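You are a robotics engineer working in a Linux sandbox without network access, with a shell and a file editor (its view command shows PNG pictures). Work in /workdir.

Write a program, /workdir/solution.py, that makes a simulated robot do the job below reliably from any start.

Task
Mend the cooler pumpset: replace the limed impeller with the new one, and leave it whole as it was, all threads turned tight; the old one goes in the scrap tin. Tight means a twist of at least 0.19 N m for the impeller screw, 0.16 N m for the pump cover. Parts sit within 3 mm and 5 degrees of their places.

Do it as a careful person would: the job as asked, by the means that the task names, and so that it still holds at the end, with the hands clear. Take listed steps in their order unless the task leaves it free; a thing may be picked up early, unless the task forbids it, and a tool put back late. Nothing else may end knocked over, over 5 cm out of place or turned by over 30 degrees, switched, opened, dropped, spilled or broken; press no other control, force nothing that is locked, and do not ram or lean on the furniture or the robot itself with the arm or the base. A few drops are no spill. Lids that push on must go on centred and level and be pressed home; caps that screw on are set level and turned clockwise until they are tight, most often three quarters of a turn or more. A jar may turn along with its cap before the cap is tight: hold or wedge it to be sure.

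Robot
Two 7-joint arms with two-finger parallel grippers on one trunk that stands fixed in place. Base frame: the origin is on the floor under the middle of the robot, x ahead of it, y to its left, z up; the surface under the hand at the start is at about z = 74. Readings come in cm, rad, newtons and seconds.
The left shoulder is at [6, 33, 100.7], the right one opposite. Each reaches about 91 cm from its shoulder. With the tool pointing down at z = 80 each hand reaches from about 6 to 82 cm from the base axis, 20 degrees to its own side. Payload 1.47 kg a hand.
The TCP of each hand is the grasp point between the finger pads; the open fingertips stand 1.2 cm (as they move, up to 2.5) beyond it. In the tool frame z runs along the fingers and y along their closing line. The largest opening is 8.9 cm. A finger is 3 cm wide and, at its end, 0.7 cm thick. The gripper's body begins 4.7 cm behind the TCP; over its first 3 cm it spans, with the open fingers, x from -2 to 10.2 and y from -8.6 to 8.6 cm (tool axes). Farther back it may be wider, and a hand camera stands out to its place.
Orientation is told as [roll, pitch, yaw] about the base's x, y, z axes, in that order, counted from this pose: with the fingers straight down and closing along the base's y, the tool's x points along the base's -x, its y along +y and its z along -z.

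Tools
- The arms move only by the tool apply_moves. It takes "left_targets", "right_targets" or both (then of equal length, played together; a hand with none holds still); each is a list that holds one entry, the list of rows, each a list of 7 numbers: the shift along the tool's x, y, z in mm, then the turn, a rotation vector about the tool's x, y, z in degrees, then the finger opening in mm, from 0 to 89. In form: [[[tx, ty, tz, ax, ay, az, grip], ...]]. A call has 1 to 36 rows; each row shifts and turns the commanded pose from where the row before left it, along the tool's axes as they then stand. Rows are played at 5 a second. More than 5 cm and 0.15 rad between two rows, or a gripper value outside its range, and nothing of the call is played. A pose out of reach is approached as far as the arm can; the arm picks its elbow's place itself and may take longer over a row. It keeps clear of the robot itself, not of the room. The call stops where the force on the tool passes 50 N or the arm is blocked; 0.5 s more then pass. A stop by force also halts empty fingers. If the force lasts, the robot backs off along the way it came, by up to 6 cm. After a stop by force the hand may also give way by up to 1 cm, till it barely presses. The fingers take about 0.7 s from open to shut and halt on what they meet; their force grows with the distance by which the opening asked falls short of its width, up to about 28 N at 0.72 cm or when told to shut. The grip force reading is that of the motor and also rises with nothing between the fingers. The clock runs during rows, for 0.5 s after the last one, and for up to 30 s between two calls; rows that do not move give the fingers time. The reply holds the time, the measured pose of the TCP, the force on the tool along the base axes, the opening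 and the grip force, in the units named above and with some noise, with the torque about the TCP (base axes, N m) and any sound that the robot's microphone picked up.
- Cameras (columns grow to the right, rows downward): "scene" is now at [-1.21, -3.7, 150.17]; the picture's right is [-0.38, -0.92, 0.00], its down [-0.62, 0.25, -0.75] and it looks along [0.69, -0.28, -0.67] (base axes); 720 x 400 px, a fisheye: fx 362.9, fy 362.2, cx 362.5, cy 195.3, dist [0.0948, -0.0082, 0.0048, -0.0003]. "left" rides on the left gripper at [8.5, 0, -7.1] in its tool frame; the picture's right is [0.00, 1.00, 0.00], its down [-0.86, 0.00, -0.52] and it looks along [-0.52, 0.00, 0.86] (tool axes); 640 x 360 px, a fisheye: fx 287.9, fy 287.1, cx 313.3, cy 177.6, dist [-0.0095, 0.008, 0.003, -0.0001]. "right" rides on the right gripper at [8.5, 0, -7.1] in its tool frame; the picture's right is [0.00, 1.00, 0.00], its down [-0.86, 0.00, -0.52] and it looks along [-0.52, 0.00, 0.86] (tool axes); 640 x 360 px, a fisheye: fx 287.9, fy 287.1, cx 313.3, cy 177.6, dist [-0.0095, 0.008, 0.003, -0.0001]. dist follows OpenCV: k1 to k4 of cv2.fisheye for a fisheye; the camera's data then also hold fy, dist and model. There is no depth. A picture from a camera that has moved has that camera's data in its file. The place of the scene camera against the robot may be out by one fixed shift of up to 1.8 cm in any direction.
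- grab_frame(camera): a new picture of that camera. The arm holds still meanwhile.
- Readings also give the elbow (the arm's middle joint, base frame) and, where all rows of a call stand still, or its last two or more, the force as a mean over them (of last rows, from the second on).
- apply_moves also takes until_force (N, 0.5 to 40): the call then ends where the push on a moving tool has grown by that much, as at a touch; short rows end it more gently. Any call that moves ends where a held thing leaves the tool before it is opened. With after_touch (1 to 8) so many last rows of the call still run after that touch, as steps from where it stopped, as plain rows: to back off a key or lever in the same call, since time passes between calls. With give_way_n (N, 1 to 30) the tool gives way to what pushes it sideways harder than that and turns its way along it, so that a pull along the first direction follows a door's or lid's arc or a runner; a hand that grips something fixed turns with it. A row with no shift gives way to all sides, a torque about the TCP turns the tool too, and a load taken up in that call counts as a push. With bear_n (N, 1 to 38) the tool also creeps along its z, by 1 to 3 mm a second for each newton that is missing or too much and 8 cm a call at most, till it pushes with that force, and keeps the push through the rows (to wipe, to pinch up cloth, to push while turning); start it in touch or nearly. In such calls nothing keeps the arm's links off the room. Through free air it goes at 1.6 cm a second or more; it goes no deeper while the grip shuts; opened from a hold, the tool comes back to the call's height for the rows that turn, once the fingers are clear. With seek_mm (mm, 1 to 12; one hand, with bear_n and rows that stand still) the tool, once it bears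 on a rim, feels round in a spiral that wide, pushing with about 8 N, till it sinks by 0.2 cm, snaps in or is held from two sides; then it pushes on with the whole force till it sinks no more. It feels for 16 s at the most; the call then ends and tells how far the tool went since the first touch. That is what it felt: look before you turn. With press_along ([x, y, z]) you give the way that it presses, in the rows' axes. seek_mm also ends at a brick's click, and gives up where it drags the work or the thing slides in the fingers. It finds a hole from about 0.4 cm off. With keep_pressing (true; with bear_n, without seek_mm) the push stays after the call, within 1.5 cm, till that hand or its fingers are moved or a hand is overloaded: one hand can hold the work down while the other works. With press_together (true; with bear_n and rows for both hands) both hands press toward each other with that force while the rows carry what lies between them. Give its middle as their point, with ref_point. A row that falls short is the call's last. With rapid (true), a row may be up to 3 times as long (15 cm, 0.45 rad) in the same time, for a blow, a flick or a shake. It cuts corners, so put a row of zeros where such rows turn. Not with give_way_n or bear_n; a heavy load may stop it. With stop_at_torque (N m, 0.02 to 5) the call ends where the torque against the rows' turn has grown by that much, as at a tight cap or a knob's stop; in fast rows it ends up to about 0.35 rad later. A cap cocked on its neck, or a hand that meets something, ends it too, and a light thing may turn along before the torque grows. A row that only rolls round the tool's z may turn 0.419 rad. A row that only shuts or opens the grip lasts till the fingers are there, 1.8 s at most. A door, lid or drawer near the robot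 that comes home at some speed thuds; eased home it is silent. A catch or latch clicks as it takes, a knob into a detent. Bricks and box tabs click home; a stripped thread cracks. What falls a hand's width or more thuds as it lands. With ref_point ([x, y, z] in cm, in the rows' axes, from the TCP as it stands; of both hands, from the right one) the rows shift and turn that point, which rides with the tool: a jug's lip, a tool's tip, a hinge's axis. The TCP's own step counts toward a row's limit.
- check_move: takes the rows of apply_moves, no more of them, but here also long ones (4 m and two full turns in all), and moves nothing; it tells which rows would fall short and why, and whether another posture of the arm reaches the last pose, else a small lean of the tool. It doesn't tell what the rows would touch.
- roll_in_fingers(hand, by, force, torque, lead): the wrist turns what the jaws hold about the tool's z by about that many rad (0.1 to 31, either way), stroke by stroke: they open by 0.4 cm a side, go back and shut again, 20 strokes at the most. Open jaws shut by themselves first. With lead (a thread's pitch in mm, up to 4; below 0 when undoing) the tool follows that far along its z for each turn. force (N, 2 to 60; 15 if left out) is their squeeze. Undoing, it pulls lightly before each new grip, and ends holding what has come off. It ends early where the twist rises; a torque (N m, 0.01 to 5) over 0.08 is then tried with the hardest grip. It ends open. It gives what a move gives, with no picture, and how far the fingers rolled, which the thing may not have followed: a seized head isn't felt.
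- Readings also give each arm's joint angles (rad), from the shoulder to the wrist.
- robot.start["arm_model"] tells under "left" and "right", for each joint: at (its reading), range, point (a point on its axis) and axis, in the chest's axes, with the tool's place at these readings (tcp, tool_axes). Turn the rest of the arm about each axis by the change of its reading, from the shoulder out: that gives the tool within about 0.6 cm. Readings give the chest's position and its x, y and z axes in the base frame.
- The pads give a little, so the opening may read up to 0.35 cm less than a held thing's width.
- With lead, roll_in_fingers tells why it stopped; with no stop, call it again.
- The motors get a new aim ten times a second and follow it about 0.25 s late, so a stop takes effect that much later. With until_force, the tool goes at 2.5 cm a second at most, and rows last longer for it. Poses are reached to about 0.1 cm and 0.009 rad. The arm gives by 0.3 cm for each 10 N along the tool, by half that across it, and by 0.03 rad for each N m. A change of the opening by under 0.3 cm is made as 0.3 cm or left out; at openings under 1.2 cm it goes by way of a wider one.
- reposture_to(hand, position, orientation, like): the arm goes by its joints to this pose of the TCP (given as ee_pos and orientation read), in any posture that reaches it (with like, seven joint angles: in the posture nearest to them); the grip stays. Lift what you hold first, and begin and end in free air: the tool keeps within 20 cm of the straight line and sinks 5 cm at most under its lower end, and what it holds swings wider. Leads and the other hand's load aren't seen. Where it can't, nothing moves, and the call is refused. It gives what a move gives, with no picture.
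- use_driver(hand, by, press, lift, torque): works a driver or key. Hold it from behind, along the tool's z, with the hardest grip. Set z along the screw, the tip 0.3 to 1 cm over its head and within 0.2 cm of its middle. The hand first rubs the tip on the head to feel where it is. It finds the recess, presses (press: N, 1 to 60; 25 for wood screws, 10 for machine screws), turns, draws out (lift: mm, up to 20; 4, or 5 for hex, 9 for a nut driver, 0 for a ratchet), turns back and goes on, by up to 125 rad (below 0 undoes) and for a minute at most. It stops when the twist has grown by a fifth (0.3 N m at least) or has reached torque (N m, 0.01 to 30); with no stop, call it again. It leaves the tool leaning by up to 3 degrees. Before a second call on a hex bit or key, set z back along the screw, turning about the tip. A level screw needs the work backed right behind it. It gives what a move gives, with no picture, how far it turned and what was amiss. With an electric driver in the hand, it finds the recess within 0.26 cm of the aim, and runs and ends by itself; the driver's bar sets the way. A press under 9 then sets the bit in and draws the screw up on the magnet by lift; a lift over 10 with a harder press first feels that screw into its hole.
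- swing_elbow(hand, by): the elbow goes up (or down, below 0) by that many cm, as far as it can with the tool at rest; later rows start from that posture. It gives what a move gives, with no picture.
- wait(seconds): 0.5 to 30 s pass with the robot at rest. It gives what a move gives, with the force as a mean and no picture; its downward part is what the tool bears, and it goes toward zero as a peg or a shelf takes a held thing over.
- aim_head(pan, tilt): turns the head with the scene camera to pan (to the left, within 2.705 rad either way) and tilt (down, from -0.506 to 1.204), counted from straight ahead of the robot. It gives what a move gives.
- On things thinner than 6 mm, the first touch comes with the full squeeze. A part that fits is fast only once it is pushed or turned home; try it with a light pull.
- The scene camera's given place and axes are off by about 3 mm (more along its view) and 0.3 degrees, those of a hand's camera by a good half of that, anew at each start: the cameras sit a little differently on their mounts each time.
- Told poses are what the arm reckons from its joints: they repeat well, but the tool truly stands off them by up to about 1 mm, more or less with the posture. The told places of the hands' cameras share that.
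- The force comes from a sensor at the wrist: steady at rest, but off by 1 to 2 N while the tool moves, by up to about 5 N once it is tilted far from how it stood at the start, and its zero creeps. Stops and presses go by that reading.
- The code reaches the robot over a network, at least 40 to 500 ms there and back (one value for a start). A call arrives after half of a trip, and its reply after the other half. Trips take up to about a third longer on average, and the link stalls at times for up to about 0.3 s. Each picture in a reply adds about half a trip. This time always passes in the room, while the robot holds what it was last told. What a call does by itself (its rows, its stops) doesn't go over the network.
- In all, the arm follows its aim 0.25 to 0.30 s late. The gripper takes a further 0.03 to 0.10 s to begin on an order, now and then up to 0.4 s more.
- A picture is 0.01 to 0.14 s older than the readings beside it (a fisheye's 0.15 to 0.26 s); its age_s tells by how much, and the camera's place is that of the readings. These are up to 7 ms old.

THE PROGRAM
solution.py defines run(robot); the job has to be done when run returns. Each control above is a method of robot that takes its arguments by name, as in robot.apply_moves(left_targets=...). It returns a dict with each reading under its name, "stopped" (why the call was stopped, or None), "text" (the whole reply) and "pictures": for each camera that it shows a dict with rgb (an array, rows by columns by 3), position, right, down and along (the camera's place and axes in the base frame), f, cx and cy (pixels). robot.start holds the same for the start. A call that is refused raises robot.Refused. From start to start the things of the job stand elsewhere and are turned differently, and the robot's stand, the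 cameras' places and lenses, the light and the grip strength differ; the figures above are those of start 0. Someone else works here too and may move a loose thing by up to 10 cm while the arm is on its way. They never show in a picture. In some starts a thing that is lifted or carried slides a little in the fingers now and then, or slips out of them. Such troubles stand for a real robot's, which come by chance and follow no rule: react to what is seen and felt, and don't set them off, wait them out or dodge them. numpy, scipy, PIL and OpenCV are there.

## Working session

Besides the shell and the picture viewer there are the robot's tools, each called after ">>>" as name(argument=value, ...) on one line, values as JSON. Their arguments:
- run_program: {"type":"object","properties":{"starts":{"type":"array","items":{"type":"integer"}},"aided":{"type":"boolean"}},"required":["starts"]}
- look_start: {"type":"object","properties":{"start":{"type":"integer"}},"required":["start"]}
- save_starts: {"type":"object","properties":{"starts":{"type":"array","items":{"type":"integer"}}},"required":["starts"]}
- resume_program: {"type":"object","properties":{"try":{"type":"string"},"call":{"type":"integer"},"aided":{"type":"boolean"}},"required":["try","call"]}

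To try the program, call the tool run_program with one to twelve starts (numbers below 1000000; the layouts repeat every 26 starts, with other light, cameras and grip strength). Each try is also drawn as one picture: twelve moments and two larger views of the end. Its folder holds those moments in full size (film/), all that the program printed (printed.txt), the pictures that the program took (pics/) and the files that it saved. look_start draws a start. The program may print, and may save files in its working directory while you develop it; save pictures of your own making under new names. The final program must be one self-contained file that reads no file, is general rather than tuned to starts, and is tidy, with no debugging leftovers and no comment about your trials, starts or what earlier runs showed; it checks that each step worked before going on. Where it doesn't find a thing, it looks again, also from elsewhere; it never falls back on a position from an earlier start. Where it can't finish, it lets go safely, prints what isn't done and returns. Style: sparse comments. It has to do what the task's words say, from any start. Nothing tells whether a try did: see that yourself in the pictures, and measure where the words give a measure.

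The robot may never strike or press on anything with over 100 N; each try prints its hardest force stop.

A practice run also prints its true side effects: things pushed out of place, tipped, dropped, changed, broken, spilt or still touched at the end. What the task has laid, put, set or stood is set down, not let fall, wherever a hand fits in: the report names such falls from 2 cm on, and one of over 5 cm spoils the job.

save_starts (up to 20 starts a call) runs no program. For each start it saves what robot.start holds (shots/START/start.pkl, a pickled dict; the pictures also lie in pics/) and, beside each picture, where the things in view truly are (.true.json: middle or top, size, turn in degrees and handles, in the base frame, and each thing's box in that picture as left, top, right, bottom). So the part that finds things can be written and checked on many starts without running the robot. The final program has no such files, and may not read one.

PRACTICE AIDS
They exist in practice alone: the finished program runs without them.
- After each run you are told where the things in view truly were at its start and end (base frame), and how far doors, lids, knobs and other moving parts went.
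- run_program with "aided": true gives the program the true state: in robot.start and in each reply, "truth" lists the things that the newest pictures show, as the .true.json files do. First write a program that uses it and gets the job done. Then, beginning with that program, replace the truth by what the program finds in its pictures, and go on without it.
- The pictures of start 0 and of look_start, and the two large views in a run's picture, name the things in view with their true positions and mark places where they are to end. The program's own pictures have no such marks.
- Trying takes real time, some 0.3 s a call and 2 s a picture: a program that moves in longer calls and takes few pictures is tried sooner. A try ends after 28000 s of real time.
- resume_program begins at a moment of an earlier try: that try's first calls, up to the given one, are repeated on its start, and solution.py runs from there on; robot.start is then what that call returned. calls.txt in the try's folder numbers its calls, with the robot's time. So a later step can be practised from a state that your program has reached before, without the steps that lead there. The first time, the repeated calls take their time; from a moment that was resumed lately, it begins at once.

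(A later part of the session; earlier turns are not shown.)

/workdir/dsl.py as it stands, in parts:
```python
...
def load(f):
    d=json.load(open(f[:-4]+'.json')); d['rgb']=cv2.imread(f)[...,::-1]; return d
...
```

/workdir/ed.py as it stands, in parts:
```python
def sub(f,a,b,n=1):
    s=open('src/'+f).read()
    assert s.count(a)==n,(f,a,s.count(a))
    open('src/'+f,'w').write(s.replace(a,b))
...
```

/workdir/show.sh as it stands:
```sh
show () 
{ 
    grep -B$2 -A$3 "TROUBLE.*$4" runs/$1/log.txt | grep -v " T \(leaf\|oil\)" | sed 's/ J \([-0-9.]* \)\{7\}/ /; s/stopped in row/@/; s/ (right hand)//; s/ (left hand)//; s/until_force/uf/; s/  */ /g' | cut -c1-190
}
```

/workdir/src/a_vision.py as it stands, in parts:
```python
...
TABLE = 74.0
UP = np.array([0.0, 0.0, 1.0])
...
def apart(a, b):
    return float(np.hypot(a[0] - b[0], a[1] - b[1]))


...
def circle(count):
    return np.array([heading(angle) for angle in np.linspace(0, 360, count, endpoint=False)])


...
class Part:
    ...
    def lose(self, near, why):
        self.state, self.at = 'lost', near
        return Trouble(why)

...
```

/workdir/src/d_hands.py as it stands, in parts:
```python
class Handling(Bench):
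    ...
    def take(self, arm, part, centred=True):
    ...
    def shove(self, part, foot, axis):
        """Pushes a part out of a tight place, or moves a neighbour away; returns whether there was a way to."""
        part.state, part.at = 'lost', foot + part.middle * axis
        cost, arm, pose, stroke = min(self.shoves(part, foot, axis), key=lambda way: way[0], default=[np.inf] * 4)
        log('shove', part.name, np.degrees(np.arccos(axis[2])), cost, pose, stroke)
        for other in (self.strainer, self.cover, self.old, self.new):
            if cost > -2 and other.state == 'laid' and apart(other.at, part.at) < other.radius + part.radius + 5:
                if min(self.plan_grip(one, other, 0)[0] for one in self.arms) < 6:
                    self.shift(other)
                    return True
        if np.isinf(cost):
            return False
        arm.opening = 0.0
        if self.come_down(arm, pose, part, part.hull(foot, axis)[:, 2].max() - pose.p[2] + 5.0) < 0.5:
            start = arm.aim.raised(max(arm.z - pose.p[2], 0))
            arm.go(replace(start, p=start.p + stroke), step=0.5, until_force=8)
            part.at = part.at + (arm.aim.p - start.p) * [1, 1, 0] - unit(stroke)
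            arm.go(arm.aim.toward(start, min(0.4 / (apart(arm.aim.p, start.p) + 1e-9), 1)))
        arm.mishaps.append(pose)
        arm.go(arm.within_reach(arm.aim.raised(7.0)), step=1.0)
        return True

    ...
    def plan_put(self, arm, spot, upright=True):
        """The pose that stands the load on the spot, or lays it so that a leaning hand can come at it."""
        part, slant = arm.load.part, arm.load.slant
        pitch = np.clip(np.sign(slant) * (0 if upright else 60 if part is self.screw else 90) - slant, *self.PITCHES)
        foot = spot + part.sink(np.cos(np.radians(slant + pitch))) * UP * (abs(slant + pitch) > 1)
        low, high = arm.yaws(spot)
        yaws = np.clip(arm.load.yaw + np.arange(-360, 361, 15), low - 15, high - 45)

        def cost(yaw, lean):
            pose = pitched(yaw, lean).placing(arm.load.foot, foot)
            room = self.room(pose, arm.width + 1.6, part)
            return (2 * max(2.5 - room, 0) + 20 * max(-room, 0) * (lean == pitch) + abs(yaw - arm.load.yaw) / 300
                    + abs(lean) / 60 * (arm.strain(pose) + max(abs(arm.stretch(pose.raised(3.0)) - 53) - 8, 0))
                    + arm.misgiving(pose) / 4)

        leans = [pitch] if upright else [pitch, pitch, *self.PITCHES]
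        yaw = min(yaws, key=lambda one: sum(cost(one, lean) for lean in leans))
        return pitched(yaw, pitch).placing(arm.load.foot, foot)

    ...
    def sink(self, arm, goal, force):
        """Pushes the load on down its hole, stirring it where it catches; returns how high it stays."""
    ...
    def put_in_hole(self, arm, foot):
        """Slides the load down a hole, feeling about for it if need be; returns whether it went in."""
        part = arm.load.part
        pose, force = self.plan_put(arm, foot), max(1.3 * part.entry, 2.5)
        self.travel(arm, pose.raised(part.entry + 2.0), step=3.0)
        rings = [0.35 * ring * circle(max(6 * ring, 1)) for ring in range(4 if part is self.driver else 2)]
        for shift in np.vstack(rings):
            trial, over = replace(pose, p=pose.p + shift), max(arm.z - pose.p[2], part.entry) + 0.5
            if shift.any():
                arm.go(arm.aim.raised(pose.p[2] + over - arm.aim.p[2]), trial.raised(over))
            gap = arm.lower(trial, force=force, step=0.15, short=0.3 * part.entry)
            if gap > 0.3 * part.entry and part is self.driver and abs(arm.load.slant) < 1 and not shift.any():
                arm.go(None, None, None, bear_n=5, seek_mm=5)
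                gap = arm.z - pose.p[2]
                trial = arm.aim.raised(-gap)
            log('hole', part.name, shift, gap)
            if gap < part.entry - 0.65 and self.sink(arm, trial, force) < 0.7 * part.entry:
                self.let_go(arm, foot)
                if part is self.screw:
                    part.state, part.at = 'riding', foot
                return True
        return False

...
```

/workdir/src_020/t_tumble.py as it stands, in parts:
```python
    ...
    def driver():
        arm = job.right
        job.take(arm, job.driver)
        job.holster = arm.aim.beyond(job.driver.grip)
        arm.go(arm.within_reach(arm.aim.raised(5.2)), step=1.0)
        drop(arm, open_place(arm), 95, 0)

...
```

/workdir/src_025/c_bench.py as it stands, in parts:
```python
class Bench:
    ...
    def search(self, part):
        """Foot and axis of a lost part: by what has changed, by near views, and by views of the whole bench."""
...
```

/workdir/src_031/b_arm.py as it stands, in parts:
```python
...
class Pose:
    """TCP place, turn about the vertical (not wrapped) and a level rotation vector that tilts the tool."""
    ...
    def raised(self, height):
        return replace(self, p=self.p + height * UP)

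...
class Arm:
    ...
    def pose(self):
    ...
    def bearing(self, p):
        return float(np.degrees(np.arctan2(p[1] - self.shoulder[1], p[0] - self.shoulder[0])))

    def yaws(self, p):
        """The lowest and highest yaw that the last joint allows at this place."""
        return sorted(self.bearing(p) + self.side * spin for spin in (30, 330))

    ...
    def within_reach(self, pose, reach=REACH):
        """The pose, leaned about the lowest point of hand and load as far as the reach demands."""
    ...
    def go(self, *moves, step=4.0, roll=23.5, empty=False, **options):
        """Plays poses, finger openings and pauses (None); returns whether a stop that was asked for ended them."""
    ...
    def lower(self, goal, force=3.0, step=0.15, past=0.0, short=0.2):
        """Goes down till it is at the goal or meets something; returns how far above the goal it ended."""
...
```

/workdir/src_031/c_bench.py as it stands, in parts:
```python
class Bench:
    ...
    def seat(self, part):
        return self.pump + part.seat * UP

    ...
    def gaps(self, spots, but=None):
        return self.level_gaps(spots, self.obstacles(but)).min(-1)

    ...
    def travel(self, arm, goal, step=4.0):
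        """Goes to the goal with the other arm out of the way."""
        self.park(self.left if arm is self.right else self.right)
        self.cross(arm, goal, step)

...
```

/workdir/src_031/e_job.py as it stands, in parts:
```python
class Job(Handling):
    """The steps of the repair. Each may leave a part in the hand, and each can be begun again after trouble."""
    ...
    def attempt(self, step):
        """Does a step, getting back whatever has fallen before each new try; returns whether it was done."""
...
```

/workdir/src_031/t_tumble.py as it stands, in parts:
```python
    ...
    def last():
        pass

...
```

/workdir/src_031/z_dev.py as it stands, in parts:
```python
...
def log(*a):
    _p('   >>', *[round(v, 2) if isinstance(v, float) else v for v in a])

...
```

```bash
cd /workdir && cat src/t_drops.py; cat src/t_tumble.py; cat mk.sh; cat src/z_dev.py; sed -n 255,351p src/a_vision.py
```

```text
_go, _job = Arm.go, run
_plan = {}

def go(self, *moves, **options):
    load = self.load
    if load and len(moves) > 5 and not options.get('empty') and _plan.get(load.part.name):
        if _plan[load.part.name].pop(0):
            poses = [m for m in moves if m is not None]
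            k = int(_plan['rng'].uniform(0.15, 0.75) * len(poses))
            _go(self, *poses[:k + 1], **options)
            log('DROP', load.part.name, self.pose.p)
            _go(self, min(self.width + 2.5, 8.9), poses[min(k + 1, len(poses) - 1)], None, None, **options)
            raise load.part.lose(np.append(self.pose.p[:2], TABLE + 2), 'dropped on purpose')
    return _go(self, *moves, **options)

Arm.go = go

def run(robot):
    rng = _plan['rng'] = np.random.default_rng(int(abs(robot.start['left_ee_pos'][0] * 1000 + robot.start['right_ee_pos'][2] * 37000)))
    _plan['screw'] = [1]
    for name in rng.choice(['strainer', 'cover', 'limed impeller', 'new impeller', 'screwdriver'], 2, replace=False):
        _plan[name] = [0, 1] if rng.random() < 0.4 and name != 'new impeller' else [1]
    log('PLAN', _plan)
    _job(robot)


def run(robot):
    job = Job(robot)
    rng = np.random.default_rng(int(abs(robot.start['left_ee_pos'][0] * 1000 + robot.start['right_ee_pos'][2] * 37000)))

    def persist(step):
        for _ in range(4):
            try:
                job.clear_up()
                log('STEP', step.__name__)
                return step()
            except Trouble as t:
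                log('TROUBLE', t)
        print('stuck in', step.__name__)
        for p in job.parts:
            if p.state == 'lost':
                print('GONE', p.name); log('GONE', p.name)
                p.state = 'gone'
        raise Trouble('stuck')

    def drop(arm, spot, z, pitch):
        part = arm.load.part
        low, high = arm.yaws(spot)
        yaw = low + 150 + rng.uniform(-70, 70) if pitch else np.clip(arm.aim.yaw, low, high - 60)
        pose = replace(pitched(yaw, pitch), p=np.array([spot[0], spot[1], z]))
        job.travel(arm, pose)
        log('DROP', part.name)
        arm.go(min(arm.width + 3, 8.9), None, None, None, None, None)
        part.lose(np.append(spot[:2], TABLE + 2), '')

    def open_place(arm):
        for _ in range(5000):
            p = np.array([rng.uniform(46, 62), rng.uniform(-30, 30), TABLE])
            th = job.obstacles()
            if (np.linalg.norm(p[:2] - th[:, :2], axis=1) - th[:, 2]).min() > 5 and 50 < apart(p, arm.shoulder) < 61:
                return p

    def off(step, part, z, pitch):
        def go():
            step()
            arm = job.worker
            if arm.load:
                drop(arm, open_place(arm), z, -pitch)
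        go.__name__ = step.__name__
        return go

    def where():
        return np.array(_state['seen']['impeller screw'][0])

    def screw():
        for k in range(3):
            job.overview()
            log('SCREW overview', where())
            for h in (10.0, 4.0):
                job.look_round(where(), h)
                log('SCREW views', h, where(), _state['seen']['impeller screw'][1])
            p = where()
            if k == 2 or p[2] < 70:
                break
            if p[2] > 76:
                job.pick_screw()
                arm = job.worker
            else:
                arm = min(job.arms, key=lambda one: abs(apart(one.shoulder, p) - 52))
                arm.opening = 3.0
                pose = Pose(np.append(p[:2], TABLE + 2.68), float(np.mean(arm.yaws(p))) + rng.uniform(-90, 60))
                job.travel(arm, pose.raised(3))
                arm.lower(pose, step=0.4)
                arm.go(0.0)
                if arm.width < 0.3:
                    arm.go(2.0)
                    continue
                job.hold(arm, job.screw, pose)
            drop(arm, open_place(arm), 83, -rng.uniform(0, 30))
            job.screw.state = 'gone'

    def last():
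        pass

    with suppress(Trouble):
        for step in (job.survey, job.locate_pump, off(job.remove_strainer, job.strainer, 88, 75), off(job.remove_cover, job.cover, 84, 85),
                     job.loosen_screw, off(job.remove_impeller, job.old, 85, 80), screw):
            persist(step)
cat src/a_vision.py src/b_arm.py src/c_bench.py src/d_hands.py src/e_job.py $1 src/z_dev.py > solution.py
python3 -c "import ast;ast.parse(open('solution.py').read())"


# ---------------- development wrapper ----------------
import traceback
_f = open('log.txt', 'w')
_print = print
def _p(*a):
    _print(*a, file=_f, flush=True)
np.set_printoptions(precision=2, suppress=True)
_state = {'n': 0, 'clock': 0, 'seen': {}}

def log(*a):
    _p('   >>', *[round(v, 2) if isinstance(v, float) else v for v in a])

class _Spy:
    def __init__(s, robot):
        s.r = robot; s.start = robot.start; s.Refused = robot.Refused; s.rel = {}; s.last = robot.start; s.h = 'right'
    def __getattr__(s, name):
        f = getattr(s.r, name)
        def g(**kw):
            rep = f(**kw)
            _state['n'] += 1
            h = kw.get('hand') or ('left' if 'left_targets' in kw else 'right' if 'right_targets' in kw else s.h)
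            s.h = h
            opts = {k: (round(float(v), 2) if isinstance(v, float) else v) for k, v in kw.items() if not k.endswith('_targets') and k not in ('hand', 'position', 'orientation', 'like')}
            if 'left_ee_pos' in rep:
                s.last = rep
                n = len(kw.get(h + '_targets', [[]])[0])
                ex = [l for l in rep['text'].split('\n') if l and not l.startswith(('left_', 'right_', 'chest', 'head', 'clock', 'stopped: stopped in', 'stopped in', 'left joints allow', 'right joints allow'))]
                st = (rep['stopped'] or '').replace('the force on the tool changed by as much as was asked', 'TOUCH').split('; the commanded')[0]
                _p(_state['n'], 't%.1f' % rep['clock'], h[0].upper(), name if name != 'apply_moves' else 'r%d' % n, opts or '', rep[h + '_ee_pos'],
                      np.round(np.degrees(rep[h + '_orientation']), 1), 'F', rep[h + '_force'], 'Tz', rep[h + '_torque'][2], 'w', rep[h + '_grip_width'], 'J', ' '.join('%.1f' % v for v in rep[h + '_joint angles']), st, *ex)
            else:
                _p(_state['n'], name, opts)
            p = np.array(s.last[h + '_ee_pos']); R = Rotation.from_euler('xyz', s.last[h + '_orientation']).as_matrix() * [-1, 1, -1]
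            for t in rep.get('truth', []) or []:
                if 'centre' not in t: continue
                c = np.array(t['centre']); key = (tuple(t['centre']), t.get('tilt'))
                if _state['seen'].get(t['name']) != key:
                    _state['seen'][t['name']] = key
                    rel = (c - p) @ R
                    _p('        T', t['name'], t['centre'], 'tilt', t.get('tilt'), 'yaw', t['yaw'], ('rel %s' % rel) if np.linalg.norm(rel) < 8 else '')
            return rep
        return g

_run = run
def run(robot):
    try:
        _run(_Spy(robot))
    except Exception:
        _p(traceback.format_exc())
        print(traceback.format_exc().splitlines()[-1])
        for c in ('left', 'right', 'scene'): robot.grab_frame(camera=c)
        ring = np.array([x * np.cross(axes, across) + y * across for x, y, _ in circle(10)])
        points = feet + heights * axes + radii * ring
        normals = np.sin(np.radians(angles)) * ring + np.cos(np.radians(angles)) * axes
        shown = weights[..., 0] * ramp(np.sum(normals * to_eye, -1), 0.15, 0.7) * view.sample(view.seen, points)
        bands = np.sum(shown * view.sample(yellow - black, points), (0, 1)) / np.maximum(abs(shown).sum((0, 1)), 10)
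        return (bands + view.match('handle', self.HANDLE, feet, slack, axes)) / 2


class Screw(Part):
    """Bright steel has no colour of its own: it shows as a speck on the bare bench, and its attitude by its edges."""
    LYING = 0.6  # about how high its middle is above what it lies on

    def locate(self, views, points, count):
        if not len(points):
            return None, None, 0.0
        scores, ring = [], points + 2.4 * circle(12)[:, None]
        for view in views:
            pixel = view.blur(points)
            detail = smooth(view.tone, 0.12 / pixel) - smooth(view.tone, 0.6 / pixel)
            detail = np.sqrt(smooth(detail ** 2, 0.45 / pixel))
            busy = np.sort(view.sample(detail, ring), 0)[8]
            bare = np.minimum(view.sample(view.mask('grey'), ring).mean(0),
                              view.sample(smooth(view.mask('grey'), 0.7 / pixel), points) + 0.1)
            speck = view.sample(detail * view.seen, points) / (3 * busy + 0.02)
            scores.append(speck * ramp(bare, 0.35, 0.65))
        scores = np.sqrt(np.sort(scores, 0)[-2:].prod(0))
        return points[np.argmax(scores)] - self.middle * UP, UP, float(scores.max())

    def edges(self, view, flange, axis):
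        """Points and tangents of the flange, head and shank, as far as the flange does not hide them."""
        sight = unit(flange - view.eye)
        across, ring = unit(np.cross(sight, axis)), spokes(axis, 24)
        shank = [height * axis + side * across for height in np.linspace(-1.05, -0.1, 8) for side in (-0.18, 0.18)]
        points = np.vstack([0.8 * ring, 0.38 * ring[::2] + 0.34 * axis, shank])
        tangents = np.vstack([np.cross(axis, ring), np.cross(axis, ring[::2]), np.tile(axis, (16, 1))])
        behind = points @ axis / (sight @ axis)
        shown = (behind < 0.01) | (np.linalg.norm(points - behind[:, None] * sight, axis=1) > 0.8)
        return flange + points[shown], tangents[shown]

    def attitude(self, views):
        """Foot, axis and score of the resting attitude whose edges best follow the grain of the pictures."""
        shifts, grains, options = grid(around(np.zeros(2), 1.8), 0.1, 0.0), [], []
        for view in views:
            tone = view.tone - smooth(view.tone, 1.5)
            slope = cv2.Sobel(tone, -1, 1, 0) + 1j * cv2.Sobel(tone, -1, 0, 1)
            grain = slope ** 2 / (abs(slope) + 1e-9) / (abs(slope) + 0.24) * cv2.erode(view.seen, None, iterations=4)
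            grains.append(np.float32(np.dstack([grain.real, grain.imag])))
        for (tilt, weight), toward in product([(0, 0.09), (61, 0.125), (133, 0.1), (180, 0.1)], circle(36)):
            axis = np.array([toward, UP]).T @ heading(90 - tilt)[:2]
            flange, score = self.at + (self.sink(axis[2]) + self.middle * axis[2] - self.LYING) * UP, 0
            for view, grain in zip(views, grains):
                points, tangents = self.edges(view, flange, axis)
                pixels = view.project(points)
                runs = (view.project(points + 0.01 * tangents) - pixels) @ [1, 1j] * 100 * view.blur(points)
                normals = -runs ** 2 / (abs(runs) + 1e-9)
                moved = np.float32(pixels + (view.project(flange + shifts) - view.project(flange))[:, None])
                fits = (cv2.remap(grain, moved, None, cv2.INTER_LINEAR) @ [1, -1j] @ normals).real.reshape(37, 37)
                score += weight * (cv2.dilate(fits, None) + 0.2 * fits - 0.1 * abs(runs).sum())
            # Once it leans on its head it rocks onto it at a touch.
            axis = unit(axis - 3 * UP * (tilt > 90))
            options.append((flange + shifts[score.argmax()] - self.middle * axis, axis, float(score.max())))
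        return max(options, key=lambda option: option[2])


def make_parts():
    cage = [(3.45, 0.0), (3.45, 6.0), (1.4, 7.6)]
    cap = [(2.8, 0.0), (2.8, 2.0), (1.5, 3.8)]
    vanes = [(1.85, 0.0), (1.85, 0.3), (0.92, 2.8)]
    bolt = [(0.2, 0.0), (0.8, 1.12), (0.8, 1.2), (0.44, 1.6)]
    return (
        Part('strainer', cage, ('blue', cage), middle=3.5, width=2.8, grip=8.65, seat=13.5, entry=4.0,
             least=0.38, state='fitted'),
        Part('cover', cap, ('black', cap), middle=1.4, width=5.56, grip=2.7, seat=14.7, entry=2.0,
             rest=0.6, thread=0.3, state='fitted'),
        Part('limed impeller', vanes, ('beige', vanes), middle=1.0, width=1.87, grip=4.15, seat=14.9, entry=3.1,
             state='fitted'),
        Part('new impeller', vanes, ('orange', vanes), middle=1.0, width=1.82, grip=4.15, seat=14.9, entry=3.1,
             least=0.3),
        Screw('screw', bolt, (), middle=1.16, width=0.88, grip=3.68, seat=16.6, entry=1.4,
              rest=0.5, thread=0.08, least=0.6, state='fitted'),
        Driver('screwdriver', [(0.72, 0.0), (1.87, 9.35)], ('yellow', [(1.7, 8.65), (1.2, 9.45)]), middle=7.0,
               width=3.25, grip=7.19, entry=4.5),
        Part('scrap tin', [(7.0, 0.0), (8.0, 3.2)], ('red', [(5.8, 0.0), (6.2, 3.2)]), least=0.25),
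    )


def tip_reach(opening):
    return float(np.interp(opening, [0, 1.5, 3.0, 6.0, 8.9], [2.44, 2.51, 2.5, 2.12, 1.22]))


def finger_hulls(opening):
    """Point sets in the tool frame whose hulls cover the fingers and their links."""
    tip, half = tip_reach(opening), opening / 2
    finger = [(half - 0.2, tip + 0.2), (half + 1.0, tip + 0.2), (half - 0.2, tip - 6.5), (half + 2.2, tip - 6.5)]
    link = [(half, tip - 5.0), (half + 3.2, tip - 5.0), (half + 4.2, tip - 8.0), (0.5, -7.0)]
    return [np.array([(x, side * y, z) for x in (-1.7, 1.7) for y, z in outline])
            for side in (-1, 1) for outline in (finger, link)]
```

```bash
cd /workdir && cp -r src src_033 && python3 - <<'E'
from ed import *
sub('d_hands.py', '''        rings = [0.35 * ring * circle(max(6 * ring, 1)) for ring in range(4 if part is self.driver else 2)]
        for shift in np.vstack(rings):
            trial, over = replace(pose, p=pose.p + shift), max(arm.z - pose.p[2], part.entry) + 0.5
            if shift.any():
                arm.go(arm.aim.raised(pose.p[2] + over - arm.aim.p[2]), trial.raised(over))
            gap = arm.lower(trial, force=force, step=0.15, short=0.3 * part.entry)
            if gap > 0.3 * part.entry and part is self.driver and abs(arm.load.slant) < 1 and not shift.any():
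                arm.go(None, None, None, bear_n=5, seek_mm=5)
                gap = arm.z - pose.p[2]
                trial = arm.aim.raised(-gap)
            log('hole', part.name, shift, gap)
            if gap < part.entry - 0.65 and self.sink(arm, trial, force) < 0.7 * part.entry:
''', '''        rings, rim = (0, 1, 0, 2, 3) if part is self.driver else (0, 1), part.entry - 0.5
        for count, shift in enumerate(np.vstack([0.35 * ring * circle(max(6 * ring, 1)) for ring in rings])):
            trial, over = replace(pose, p=pose.p + shift), max(arm.z - pose.p[2], part.entry, rim) + 0.5
            if count:
                arm.go(arm.aim.raised(pose.p[2] + over - arm.aim.p[2]), trial.raised(over))
            gap = arm.lower(trial, force=force, step=0.15, short=0.3 * part.entry)
            if part is self.driver and gap > 0.3 * part.entry:
                rim = max(rim, gap)
                if abs(arm.load.slant) < 1 and not count:
                    arm.go(None, None, None, bear_n=5, seek_mm=5)
                    gap = arm.z - pose.p[2]
                    trial = arm.aim.raised(-gap)
            log('hole', part.name, shift, gap)
            if gap < rim - 0.15 and self.sink(arm, trial, force) < 0.7 * part.entry:
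''')
E
cat ed.py; diff src/d_hands.py src_033/d_hands.py
cat > src/t_hole.py <<'E'


def run(robot):
    job = Job(robot)
    rng = np.random.default_rng(int(abs(robot.start['left_ee_pos'][0] * 1000 + robot.start['right_ee_pos'][2] * 37000)))

    def lay():
        arm, part = job.right, job.driver
        job.take(arm, part)
        job.holster = np.append(arm.aim.p[:2], job.holster[2])
        arm.go(arm.within_reach(arm.aim.raised(part.entry + 0.7)), step=1.0)
        while True:
            spot = np.array([rng.uniform(42, 58), rng.uniform(-35, 10), TABLE])
            if job.gaps(spot) > 11 and 42 < apart(spot, arm.shoulder) < 60:
                break
        job.travel(arm, Pose(spot + 7.6 * UP, np.clip(arm.aim.yaw + rng.uniform(-90, 90), *arm.yaws(spot) + np.array([20, -70]))))
        log('DROP')
        arm.go(7.0, None, None, None, None, None)
        arm.go(arm.aim.raised(8))
        part.lose(np.append(spot[:2], TABLE + 2), '')

    def rest():
        pass

    job.attempt(job.survey)
    while job.link.last['clock'] < 330:
        job.attempt(lay)
        job.attempt(rest)
    job.attempt(job.stand_back)
E
sh mk.sh src/t_hole.py
```

```text
def sub(f,a,b,n=1):
    s=open('src/'+f).read()
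    assert s.count(a)==n,(f,a,s.count(a))
    open('src/'+f,'w').write(s.replace(a,b))
def span(f,a,b,new):
    s=open('src/'+f).read()
    i=s.index(a); j=s.index(b,i) if b else len(s)
    open('src/'+f,'w').write(s[:i]+new+s[j:])
246,249c246,249
<         rings, rim = (0, 1, 0, 2, 3) if part is self.driver else (0, 1), part.entry - 0.5
<         for count, shift in enumerate(np.vstack([0.35 * ring * circle(max(6 * ring, 1)) for ring in rings])):
<             trial, over = replace(pose, p=pose.p + shift), max(arm.z - pose.p[2], part.entry, rim) + 0.5
<             if count:
---
>         rings = [0.35 * ring * circle(max(6 * ring, 1)) for ring in range(4 if part is self.driver else 2)]
>         for shift in np.vstack(rings):
>             trial, over = replace(pose, p=pose.p + shift), max(arm.z - pose.p[2], part.entry) + 0.5
>             if shift.any():
252,257c252,255
<             if part is self.driver and gap > 0.3 * part.entry:
<                 rim = max(rim, gap)
<                 if abs(arm.load.slant) < 1 and not count:
<                     arm.go(None, None, None, bear_n=5, seek_mm=5)
<                     gap = arm.z - pose.p[2]
<                     trial = arm.aim.raised(-gap)
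---
>             if gap > 0.3 * part.entry and part is self.driver and abs(arm.load.slant) < 1 and not shift.any():
>                 arm.go(None, None, None, bear_n=5, seek_mm=5)
>                 gap = arm.z - pose.p[2]
>                 trial = arm.aim.raised(-gap)
259c257
<             if gap < rim - 0.15 and self.sink(arm, trial, force) < 0.7 * part.entry:
---
>             if gap < part.entry - 0.65 and self.sink(arm, trial, force) < 0.7 * part.entry:
```

>>> run_program(starts=[365,366,372,375,378,407], aided=true)

```text
start 365: the program ran to its end; ended at 653 s after 246 calls; force stops 1, the hardest at 50 N; side effects: none; picture: runs/034_start365/film.png
truly, at the start (base frame, cm): new impeller middle [47.8, -23.1, 75.4], turned 95.0 degrees; pump cover middle [65.0, -10.0, 90.6], turned -90.0 degrees; pump strainer middle [65.0, -10.0, 91.3], turned -90.0 degrees; kpump scrap top [60.7, 18.5, 74.4], turned -53.0 degrees
truly, at the end (base frame, cm): new impeller middle [47.8, -23.1, 75.4], turned 95.0 degrees; pump strainer middle [65.0, -10.0, 91.3], turned -90.0 degrees; kpump scrap top [60.7, 18.5, 74.4], turned -53.0 degrees; stubby screwdriver middle [69.0, -37.3, 79.5], turned -103.0 degrees; scrap tin middle [60.7, 18.5, 75.6], turned -53.0 degrees
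Trouble: the right arm did not get where it should.
Trouble: the screwdriver slipped out of the fingers.
Trouble: the screwdriver slipped out of the fingers.

start 366: the program ran to its end; ended at 431 s after 165 calls; force stops 0; side effects: none; picture: runs/034_start366/film.png
truly, at the start (base frame, cm): new impeller middle [51.7, -17.9, 75.4], turned 44.0 degrees; pump cover middle [65.0, 0.0, 90.6], turned -90.0 degrees; pump strainer middle [65.0, 0.0, 91.3], turned -90.0 degrees; kpump scrap top [69.0, 30.1, 74.4], turned -95.0 degrees
truly, at the end (base frame, cm): new impeller middle [51.7, -17.9, 75.4], turned 44.0 degrees; pump cover middle [65.0, 0.0, 90.6], turned -90.0 degrees; pump strainer middle [65.0, 0.0, 91.3], turned -90.0 degrees; kpump scrap top [69.0, 30.1, 74.4], turned -95.0 degrees; stubby screwdriver middle [68.7, -27.1, 79.5], turned -156.0 degrees; scrap tin middle [69.0, 30.1, 75.6], turned -95.0 degrees

start 372: the program ran to its end; ended at 372 s after 165 calls; force stops 0; side effects: none; picture: runs/034_start372/film.png
truly, at the start (base frame, cm): new impeller middle [76.9, -12.1, 75.4], turned 62.0 degrees; pump cover middle [65.0, -5.0, 90.6], turned -90.0 degrees; pump strainer middle [65.0, -5.0, 91.3], turned -90.0 degrees; kpump scrap top [73.0, 18.1, 74.4], turned -83.0 degrees
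truly, at the end (base frame, cm): new impeller middle [76.9, -12.1, 75.4], turned 62.0 degrees; pump cover middle [65.0, -5.0, 90.6], turned -90.0 degrees; pump strainer middle [65.0, -5.0, 91.3], turned -90.0 degrees; kpump scrap top [73.0, 18.1, 74.4], turned -83.0 degrees; stubby screwdriver middle [69.2, -32.2, 79.5], turned -48.0 degrees

start 375: the program ran to its end; ended at 426 s after 177 calls; force stops 0; side effects: none; picture: runs/034_start375/film.png
truly, at the start (base frame, cm): new impeller middle [49.2, -18.9, 75.4], turned 52.0 degrees; pump cover middle [65.0, -10.0, 90.6], turned -90.0 degrees; pump strainer middle [65.0, -10.0, 91.3], turned -90.0 degrees; kpump scrap top [63.5, 23.9, 74.4], turned -51.0 degrees
truly, at the end (base frame, cm): new impeller middle [49.2, -18.9, 75.4], turned 52.0 degrees; pump cover middle [65.0, -10.0, 90.6], turned -90.0 degrees; pump strainer middle [65.0, -10.0, 91.3], turned -90.0 degrees; kpump scrap top [63.5, 23.9, 74.4], turned -51.0 degrees; stubby screwdriver middle [69.3, -37.3, 79.5], turned -47.0 degrees; scrap tin middle [63.5, 23.9, 75.6], turned -51.0 degrees

start 378: the program ran to its end; ended at 397 s after 158 calls; force stops 0; side effects: none; picture: runs/034_start378/film.png
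truly, at the start (base frame, cm): new impeller middle [56.0, -22.0, 75.4], turned 47.0 degrees; pump cover middle [65.0, -5.0, 90.6], turned -90.0 degrees; pump strainer middle [65.0, -5.0, 91.3], turned -90.0 degrees; kpump scrap top [57.9, 17.2, 74.4], turned -126.0 degrees
truly, at the end (base frame, cm): new impeller middle [56.0, -22.0, 75.4], turned 47.0 degrees; pump strainer middle [65.0, -5.0, 91.3], turned -90.0 degrees; kpump scrap top [57.9, 17.2, 74.4], turned -126.0 degrees; stubby screwdriver middle [68.9, -32.3, 79.5], turned -106.0 degrees
Trouble: the screwdriver slipped out of the fingers.

start 407: the program ran to its end; ended at 382 s after 157 calls; force stops 0; side effects: none; picture: runs/034_start407/film.png
truly, at the start (base frame, cm): new impeller middle [57.2, -18.2, 75.4], turned -148.0 degrees; pump cover middle [70.0, -15.0, 90.6], turned -90.0 degrees; pump strainer middle [70.0, -15.0, 91.3], turned -90.0 degrees; kpump scrap top [73.9, 15.6, 74.4], turned -99.0 degrees
truly, at the end (base frame, cm): new impeller middle [57.2, -18.2, 75.4], turned -148.0 degrees; pump cover middle [70.0, -15.0, 90.6], turned -90.0 degrees; pump strainer middle [70.0, -15.0, 91.3], turned -90.0 degrees; kpump scrap top [73.9, 15.6, 74.4], turned -99.0 degrees; stubby screwdriver middle [74.2, -41.6, 79.5], turned 69.0 degrees
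```

```bash
cd /workdir && for d in runs/034_*; do python3 - $d <<'E'
import sys,re
d=sys.argv[1]
seqs=[];cur=None
for l in open(d+'/log.txt'):
    m=re.search(r'>> hole (\S+) \[(.*)\] (\S+)',l)
    if '>> across' in l or 'DROP' in l or 'TROUBLE' in l or '>> shove' in l: cur=None; seqs.append([l.strip()[:70]])
    if m:
        if cur is None: cur=['   hole']; seqs.append(cur)
        cur.append(m.group(3))
    m=re.search(r'>> sink (\S+)',l)
    if m and cur is not None: cur.append('s'+m.group(1))
print(d)
for s in seqs: print('  ',' '.join(s[:40]))
E
done
```

```text
runs/034_start365
   >> TROUBLE the right arm did not get where it should
      hole 1.73 s1.72 s1.72 s1.72 s1.72
   >> DROP
   >> across screwdriver 82.99 0.38 Pose(p=array([47.47,  2.98, 76.86]), 
   >> TROUBLE the screwdriver slipped out of the fingers
   >> across screwdriver 82.99 0.38 Pose(p=array([ 52.34, -16.18,  76.86]
      hole 0.24 s0.24
   >> DROP
   >> across screwdriver 82.99 5.85 Pose(p=array([40.07, -6.43, 76.78]), 
   >> across screwdriver 82.99 5.35 Pose(p=array([40.74, -5.87, 76.78]), 
   >> across screwdriver 82.99 5.35 Pose(p=array([40.62, -5.63, 76.78]), 
   >> across screwdriver 82.99 5.35 Pose(p=array([40.71, -5.54, 76.78]), 
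   >> TROUBLE the screwdriver slipped out of the fingers
   >> across screwdriver 82.99 5.35 Pose(p=array([42.35, -3.11, 76.78]), 
   >> across screwdriver 82.99 3.89 Pose(p=array([41.5 , -6.18, 76.78]), 
      hole 1.71 s1.69 s0.74
runs/034_start366
   >> DROP
   >> across screwdriver 82.99 4.39 Pose(p=array([ 48.17, -34.75,  76.78]
      hole 4.05 4.08 4.04 4.64 4.64 4.64 4.64 4.07 s4.08 s0.39
   >> DROP
   >> across screwdriver 82.99 6.31 Pose(p=array([53.2 ,  8.82, 76.86]), 
   >> across screwdriver 82.99 0.88 Pose(p=array([50.43,  4.55, 76.86]), 
      hole 3.94 4.38 3.96 s3.96 s3.96 s2.97 s0.27
runs/034_start372
   >> DROP
   >> across screwdriver 82.99 0.38 Pose(p=array([ 56.05, -35.28,  76.86]
      hole 0.44 s0.43
   >> DROP
   >> across screwdriver 82.99 0.38 Pose(p=array([43.57, -8.4 , 76.86]), 
      hole 0.27 s0.27
   >> DROP
   >> across screwdriver 82.99 0.38 Pose(p=array([ 47.88, -28.4 ,  76.86]
      hole 4.04 4.66 4.66 0.38 s0.38
runs/034_start375
   >> DROP
   >> across screwdriver 82.99 0.38 Pose(p=array([49.72, -2.68, 76.86]), 
      hole 2.78 s0.19
   >> DROP
   >> across screwdriver 82.99 0.38 Pose(p=array([43.54,  2.78, 76.86]), 
      hole 3.86 4.34 3.86 s2.86 s2.81 s0.2
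   >> DROP
   >> across screwdriver 82.99 0.38 Pose(p=array([ 52.12, -39.96,  76.86]
      hole 3.82 s3.82 s3.84 s3.83 s2.83
runs/034_start378
   >> DROP
   >> across screwdriver 82.99 4.88 Pose(p=array([46.75,  9.  , 76.78]), 
   >> TROUBLE the screwdriver slipped out of the fingers
   >> across screwdriver 82.99 inf None None None
   >> shove screwdriver 82.99 -5.93 Pose(p=array([55.76,  3.12, 77.34]), 
   >> across screwdriver 82.99 0.88 Pose(p=array([42.09, 13.27, 76.86]), 
      hole 4.64 2.24 s1.03
   >> DROP
   >> across screwdriver 82.99 1.38 Pose(p=array([36.58, -9.27, 76.76]), 
      hole 0.42 s0.42
runs/034_start407
   >> DROP
   >> across screwdriver 82.99 0.38 Pose(p=array([50.04,  4.89, 76.86]), 
      hole 0.28 s0.27
   >> DROP
   >> across screwdriver 82.99 0.38 Pose(p=array([ 56.44, -36.09,  76.86]
      hole 0.25 s0.24
   >> DROP
   >> across screwdriver 82.99 0.38 Pose(p=array([35.64, 10.29, 76.86]), 
      hole 0.26 s0.25
```

```bash
cd /workdir && source show.sh; show 034_start365 10 4 "did not get"; echo; show 034_start365 8 3 "slipped"; echo; show 034_start378 8 3 "slipped"
```

```text
 T stubby screwdriver [69.0, -36.6, 79.5] tilt 83 yaw 89.0 rel [ 0.08 -0.34 2.48]
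21 t44.9 R r1 [68.91, -36.95, 81.98] [ 0.3 0.1 177.9] F [0.0, -1.0, 0.2] Tz -0.01 w 3.12 
 >> rock [ 68.91 -37. 81.97] [ 68.9 -37.07 81.97] [ 68.9 -36.9 81.98]
22 t47.3 R r5 [68.93, -36.97, 81.99] [ 0.3 0.1 177.9] F [0.0, -0.4, 0.2] Tz 0.0 w 3.07 
23 t49.4 R r6 [68.92, -36.9, 87.16] [ 0.3 0. 177.9] F [0.2, -0.2, -0.9] Tz 0.0 w 3.12 
 T stubby screwdriver [69.0, -36.6, 83.0] tilt 83 yaw 93.0 rel [ 0.07 -0.32 4.16]
 >> route right screwdriver 1 [ 69. -37. 87.] [45. 1. 82.] [88, 88, 88, 87, 85, 85, 85, 85, 85, 86, 92, 93, 93, 92, 85, 85, 85, 85, 85]
24 t55.4 R r26 [44.84, 0.64, 82.94] [ 0. -0.6 -146.6] F [0.1, -0.2, 0.2] Tz 0.0 w 3.12 @ 26: the force on the tool passed its limit at 50 N (the readings are from after the stop) stops so fa
 T stubby screwdriver [44.7, 0.9, 78.8] tilt 83 yaw 135.0 rel [ 0.07 -0.29 4.14]
 T scrap tin [60.7, 18.5, 75.6] tilt 0 yaw -53.0 
 >> TROUBLE the right arm did not get where it should
 >> route right screwdriver 2 [45. 1. 83.] [ 69. -37. 88.] [85, 85, 85, 85, 85, 85, 85, 85, 85, 86, 85, 85, 85, 85, 85, 87, 88, 88, 88, 88]
25 t61.3 R r25 [68.9, -37.02, 88.52] [ 0.2 -0.2 -92.6] F [0.0, -0.1, -0.7] Tz 0.0 w 3.12 stops so far: 1, the hardest at 50 N
 T stubby screwdriver [68.6, -37.0, 84.4] tilt 83 yaw -173.0 rel [ 0.02 -0.32 4.12]
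26 t69.4 R r36 {'uf': 5.85} [68.92, -36.98, 83.67] [ 0.2 -0.2 -92.6] F [0.4, -0.1, 0.1] Tz 0.0 w 3.12 @ 36: TOUCH stops so far: 1, the hardest at 50 N

 >> across screwdriver 82.99 0.38 Pose(p=array([47.47, 2.98, 76.86]), yaw=np.float64(-65.91337231892498), tilt=array([-13.69, -6.12, -0. ])) 67.99 0.0
 >> route right None 0 [46. -0. 86.] [47. 3. 82.] [85, 85, 85, 84, 83, 83, 83, 83, 83, 83, 83, 83, 83, 83]
66 t170.5 R r22 [47.44, 2.93, 82.26] [ 0.1 -15.1 -66.1] F [-0.1, -0.3, -0.3] Tz 0.02 w 5.76 stops so far: 1, the hardest at 50 N
67 t174.9 R r18 {'uf': 3.0} [47.41, 2.98, 76.8] [ 0.1 -15.1 -66.1] F [0.3, -0.3, 0.0] Tz 0.0 w 5.76 stops so far: 1, the hardest at 50 N
68 t176.6 R r2 [47.43, 2.99, 76.86] [ 0.2 -15.1 -66.1] F [0.4, -0.1, 0.2] Tz 0.01 w 3.55 stops so far: 1, the hardest at 50 N
 >> route right screwdriver 2 [47. 3. 77.] [ 69. -38. 89.] [81, 81, 82, 82, 83, 83, 84, 84, 84, 85, 85, 85, 85, 86, 86, 86, 87, 89, 89, 89]
69 t179.9 R r26 [51.6, -17.76, 84.85] [ 10.9 20.1 -77.1] F [-0.1, 0.0, -0.1] Tz -0.01 w 0.0 @ 12: the held thing left the tool stops so far: 1, the hardest at 50 N
 T stubby screwdriver [53.8, -18.6, 75.1] tilt 147 yaw -43.0 
 >> TROUBLE the screwdriver slipped out of the fingers
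 >> route right None 0 [ 52. -18. 85.] [ 52. -14. 86.] [85, 86, 87, 88, 88, 88]
70 t184.3 R r15 [52.26, -14.39, 86.13] [ 0.1 -0.1 -101.5] F [0.0, -0.3, -0.2] Tz 0.0 w 8.88 stops so far: 1, the hardest at 50 N
 T stubby screwdriver [54.2, -18.3, 74.9] tilt 166 yaw -51.0 
--
 >> across screwdriver 82.99 5.35 Pose(p=array([40.71, -5.54, 76.78]), yaw=np.float64(51.58105063492997), tilt=array([ 7.83, -6.21, -0. ])) 72.99 0.0
 >> route left None 0 [38. -4. 86.] [41. -6. 82.] [85, 85, 85, 83, 83, 83, 83]
186 t485.5 L r14 [40.64, -5.46, 82.14] [ 0. -10.1 51.6] F [-0.6, 0.4, -0.1] Tz -0.03 w 5.76 stops so far: 1, the hardest at 50 N
187 t489.9 L r18 {'uf': 3.0} [40.74, -5.51, 76.87] [ 0. -10.1 51.6] F [-0.5, 0.2, -0.2] Tz -0.03 w 5.76 stops so far: 1, the hardest at 50 N
188 t491.5 L r2 [40.72, -5.5, 76.87] [ 0. -10.1 51.6] F [-0.7, 0.3, -0.2] Tz -0.03 w 3.55 stops so far: 1, the hardest at 50 N
 >> route left screwdriver 0 [41. -6. 77.] [40. -6. 80.] [81, 81, 81]
189 t493.5 L r9 [40.48, -5.68, 81.56] [ 0.3 -16.3 51.5] F [-0.5, 0.4, 0.0] Tz -0.04 w 0.0 @ 5: the held thing left the tool stops so far: 1, the hardest at 50 N
 T stubby screwdriver [44.4, -1.0, 75.6] tilt 0 yaw 45.0 
 >> TROUBLE the screwdriver slipped out of the fingers
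 >> route left None 0 [40. -6. 82.] [37. -4. 86.] [84, 84, 84, 84, 84, 86, 86, 86]
190 t497.8 L r15 [37.69, -3.74, 86.19] [ -2.8 0.7 -28.3] F [-0.7, 0.4, 0.0] Tz -0.01 w 8.88 stops so far: 1, the hardest at 50 N
 T stubby screwdriver [44.3, -1.0, 75.6] tilt 0 yaw 45.0 

 >> route right None 0 [50. 10. 86.] [47. 9. 82.] [85, 85, 85, 84, 84, 84, 84]
39 t82.4 R r14 [46.71, 8.99, 82.2] [ 0.2 -9.8 -62.5] F [-0.1, 0.7, -0.4] Tz 0.0 w 5.68 
40 t86.6 R r18 {'uf': 3.0} [46.75, 9.04, 76.86] [ 0.1 -9.8 -62.6] F [-0.3, 0.7, -0.2] Tz 0.01 w 5.68 
41 t88.6 R r2 [46.75, 8.97, 76.88] [ 0.2 -9.8 -62.6] F [-0.2, 0.9, -0.2] Tz 0.01 w 3.6 
 T stubby screwdriver [48.5, 6.5, 75.7] tilt 42 yaw -55.0 rel [-2.75 0.41 1.67]
 >> route right screwdriver 2 [47. 9. 77.] [ 69. -33. 89.] [82, 81, 82, 82, 83, 83, 83, 84, 84, 85, 86, 86, 86, 86, 85, 86, 87, 89, 89, 89]
42 t90.4 R r26 [46.93, 5.35, 82.06] [ 2.5 -5. -64.4] F [0.0, 0.2, -0.3] Tz 0.0 w 0.0 @ 5: the held thing left the tool
 T stubby screwdriver [50.9, 7.1, 74.9] tilt 166 yaw -82.0 
 >> TROUBLE the screwdriver slipped out of the fingers
 >> route right None 0 [47. 5. 82.] [49. 8. 86.] [83, 83, 83, 83, 85, 86, 86]
43 t94.1 R r13 [49.46, 7.7, 86.15] [ -0.1 0. -137. ] F [-0.1, -0.1, -0.4] Tz 0.0 w 8.88 
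44 grab_frame {'camera': 'right'}
```

```bash
cd /workdir && python3 - <<'E'
from ed import *
sub('d_hands.py', '''        yaws = np.clip(arm.load.yaw + np.arange(-360, 361, 15), low - 15, high - 45)

''', '''        yaws = np.clip(arm.load.yaw + np.arange(-360, 361, 15), low - 15, high - 45)
        if part is self.driver and not upright:
            # It has to lie so that the right wrist can turn to it.
            yaws = yaws[np.cos(np.radians(yaws + 180 * (slant < 0) - self.right.bearing(spot))) < 0.3]

''')
E
grep -n "DROP\|across\|survey\|>> put" runs/034_start365/log.txt | cut -c1-220; F='s/ J \([-0-9.]* \)\{7\}/ /; s/stopped in row/@/; s/ (right hand)//; s/ (left hand)//; s/until_force/uf/; s/  */ /g'; grep -A6 DROP runs/034_start365/log.txt | sed "$F" | cut -c1-150; grep -n "^ *[0-9]*\b" runs/034_start365/calls.txt | sed -n 108,116p | cut -c1-150
```

```text
1:   >> STEP survey
12:   >> survey strainer [64.82 -9.92 87.5 ] 0.91
13:   >> survey screwdriver [ 68.   -37.25  74.76] 0.72
14:   >> survey new impeller [ 47.25 -23.6   74.  ] 0.53
15:   >> survey scrap tin [60.38 17.88 74.  ] 0.73
107:   >> DROP
133:   >> across screwdriver 82.99 0.38 Pose(p=array([47.47,  2.98, 76.86]), yaw=np.float64(-65.91337231892498), tilt=array([-13.69,  -6.12,  -0.  ])) 67.99 0.0
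163:   >> across screwdriver 82.99 0.38 Pose(p=array([ 52.34, -16.18,  76.86]), yaw=np.float64(-49.42895009093968), tilt=array([-11.39,  -9.76,  -0.  ])) 67.99 0.0
232:   >> DROP
258:   >> across screwdriver 82.99 5.85 Pose(p=array([40.07, -6.43, 76.78]), yaw=np.float64(37.63927659683521), tilt=array([ 6.11, -7.92, -0.  ])) 72.99 0.0
271:   >> put screwdriver [45.  0. 74.] -0.17
294:   >> across screwdriver 82.99 5.35 Pose(p=array([40.74, -5.87, 76.78]), yaw=np.float64(51.861028873763985), tilt=array([ 7.87, -6.18, -0.  ])) 72.99 0.0
304:   >> put screwdriver [45.  0. 74.] -0.31
327:   >> across screwdriver 82.99 5.35 Pose(p=array([40.62, -5.63, 76.78]), yaw=np.float64(51.802293879436455), tilt=array([ 7.86, -6.18, -0.  ])) 72.99 0.0
337:   >> put screwdriver [45.  0. 74.] -0.32
360:   >> across screwdriver 82.99 5.35 Pose(p=array([40.71, -5.54, 76.78]), yaw=np.float64(51.58105063492997), tilt=array([ 7.83, -6.21, -0.  ])) 72.99 0.0
390:   >> across screwdriver 82.99 5.35 Pose(p=array([42.35, -3.11, 76.78]), yaw=np.float64(44.98710053609678), tilt=array([ 7.07, -7.07, -0.  ])) 72.99 0.0
400:   >> put screwdriver [45.  0. 74.] -0.2
423:   >> across screwdriver 82.99 3.89 Pose(p=array([41.5 , -6.18, 76.78]), yaw=np.float64(-299.15798212176946), tilt=array([ 8.73, -4.87, -0.  ])) 72.99 0.0
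 >> DROP
52 t135.7 R r6 [47.22, -1.07, 81.62] [ 0. 0. 141.7] F [0.1, -0.3, -0.2] Tz 0.01 w 6.96 stops so far: 1, the hardest at 50 N
 T stubby screwdriver [48.6, 0.3, 75.0] tilt 165 yaw -65.0 rel [ 0.23 -1.93 6.62]
53 t136.9 R r2 [47.16, -1.14, 89.57] [ 0. 0. 141.7] F [0.2, -0.4, -0.6] Tz 0.01 w 6.96 stops so far: 1, the hardest at 50 N
 T stubby screwdriver [48.7, 0.4, 74.9] tilt 166 yaw -66.0 
 >> route right None 0 [47. -1. 90.] [45. -4. 86.] [89, 89, 88, 87, 87, 87, 87]
54 t140.7 R r11 [45.39, -4.01, 86.14] [ 0. 0. 57.8] F [-0.1, -0.3, -0.3] Tz 0.0 w 8.83 stops so far: 1, the hardest at 50 N
--
 >> DROP
117 t309.4 R r6 [42.48, -2.15, 81.65] [ 0. 0. 133.1] F [0.0, -0.4, 0.1] Tz 0.02 w 7.01 stops so far: 1, the hardest at 50 N
 T stubby screwdriver [42.1, -2.7, 78.8] tilt 70 yaw 46.0 rel [0.14 0.65 2.85]
118 t310.6 R r2 [42.48, -2.2, 89.57] [ -0.1 0. 133.1] F [0.0, -0.7, -0.4] Tz 0.02 w 7.01 stops so far: 1, the hardest at 50 N
 T stubby screwdriver [42.9, -5.8, 76.5] tilt 55 yaw 38.0 
 >> route right None 0 [42. -2. 90.] [43. -6. 86.] [89, 89, 88, 87, 87]
119 t313.9 R r9 [43.02, -5.56, 86.12] [ 0.1 0. 100.1] F [0.0, -0.1, 0.1] Tz 0.02 w 8.88 stops so far: 1, the hardest at 50 N
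108:108 289.6 s apply_moves
109:109 290.7 s apply_moves
110:110 293.7 s apply_moves
111:111 294.9 s apply_moves
112:112 296.2 s apply_moves
113:113 297.2 s apply_moves
114:114 299.6 s apply_moves
115:115 301.7 s apply_moves
116:116 307.0 s apply_moves
```

```bash
cd /workdir && cat > src/t_res.py <<'E'


def run(robot):
    job = Job(robot)
    job.pump, job.holster = np.array([65.0, -10.0, 74.0]), np.array([68.93, -36.97, 74.76])
    job.strainer.at, job.new.at, job.tin.at = job.seat(job.strainer), np.array([47.8, -23.1, 74.0]), np.array([60.7, 18.5, 74.0])
    job.worker, job.left.parked = job.right, True
    job.driver.lose(np.array([42.5, -2.2, 76.0]), '')
    job.attempt(job.stand_back)
E
sh mk.sh src/t_res.py
```

```text
(no output)
```

>>> resume_program(try="034_start365", call=118, aided=true)

```text
start 365: the program ran to its end; ended at 510 s after 78 calls; force stops 1, the hardest at 50 N; side effects: none; picture: runs/035_start365/film.png
truly, at the start (base frame, cm): new impeller middle [47.8, -23.1, 75.4], turned 95.0 degrees; pump cover middle [65.0, -10.0, 90.6], turned -90.0 degrees; pump strainer middle [65.0, -10.0, 91.3], turned -90.0 degrees; kpump scrap top [60.7, 18.5, 74.4], turned -53.0 degrees
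truly, at the end (base frame, cm): new impeller middle [47.8, -23.1, 75.4], turned 95.0 degrees; pump strainer middle [65.0, -10.0, 91.3], turned -90.0 degrees; kpump scrap top [60.7, 18.5, 74.4], turned -53.0 degrees; stubby screwdriver middle [68.8, -37.4, 79.5], turned -116.0 degrees
```

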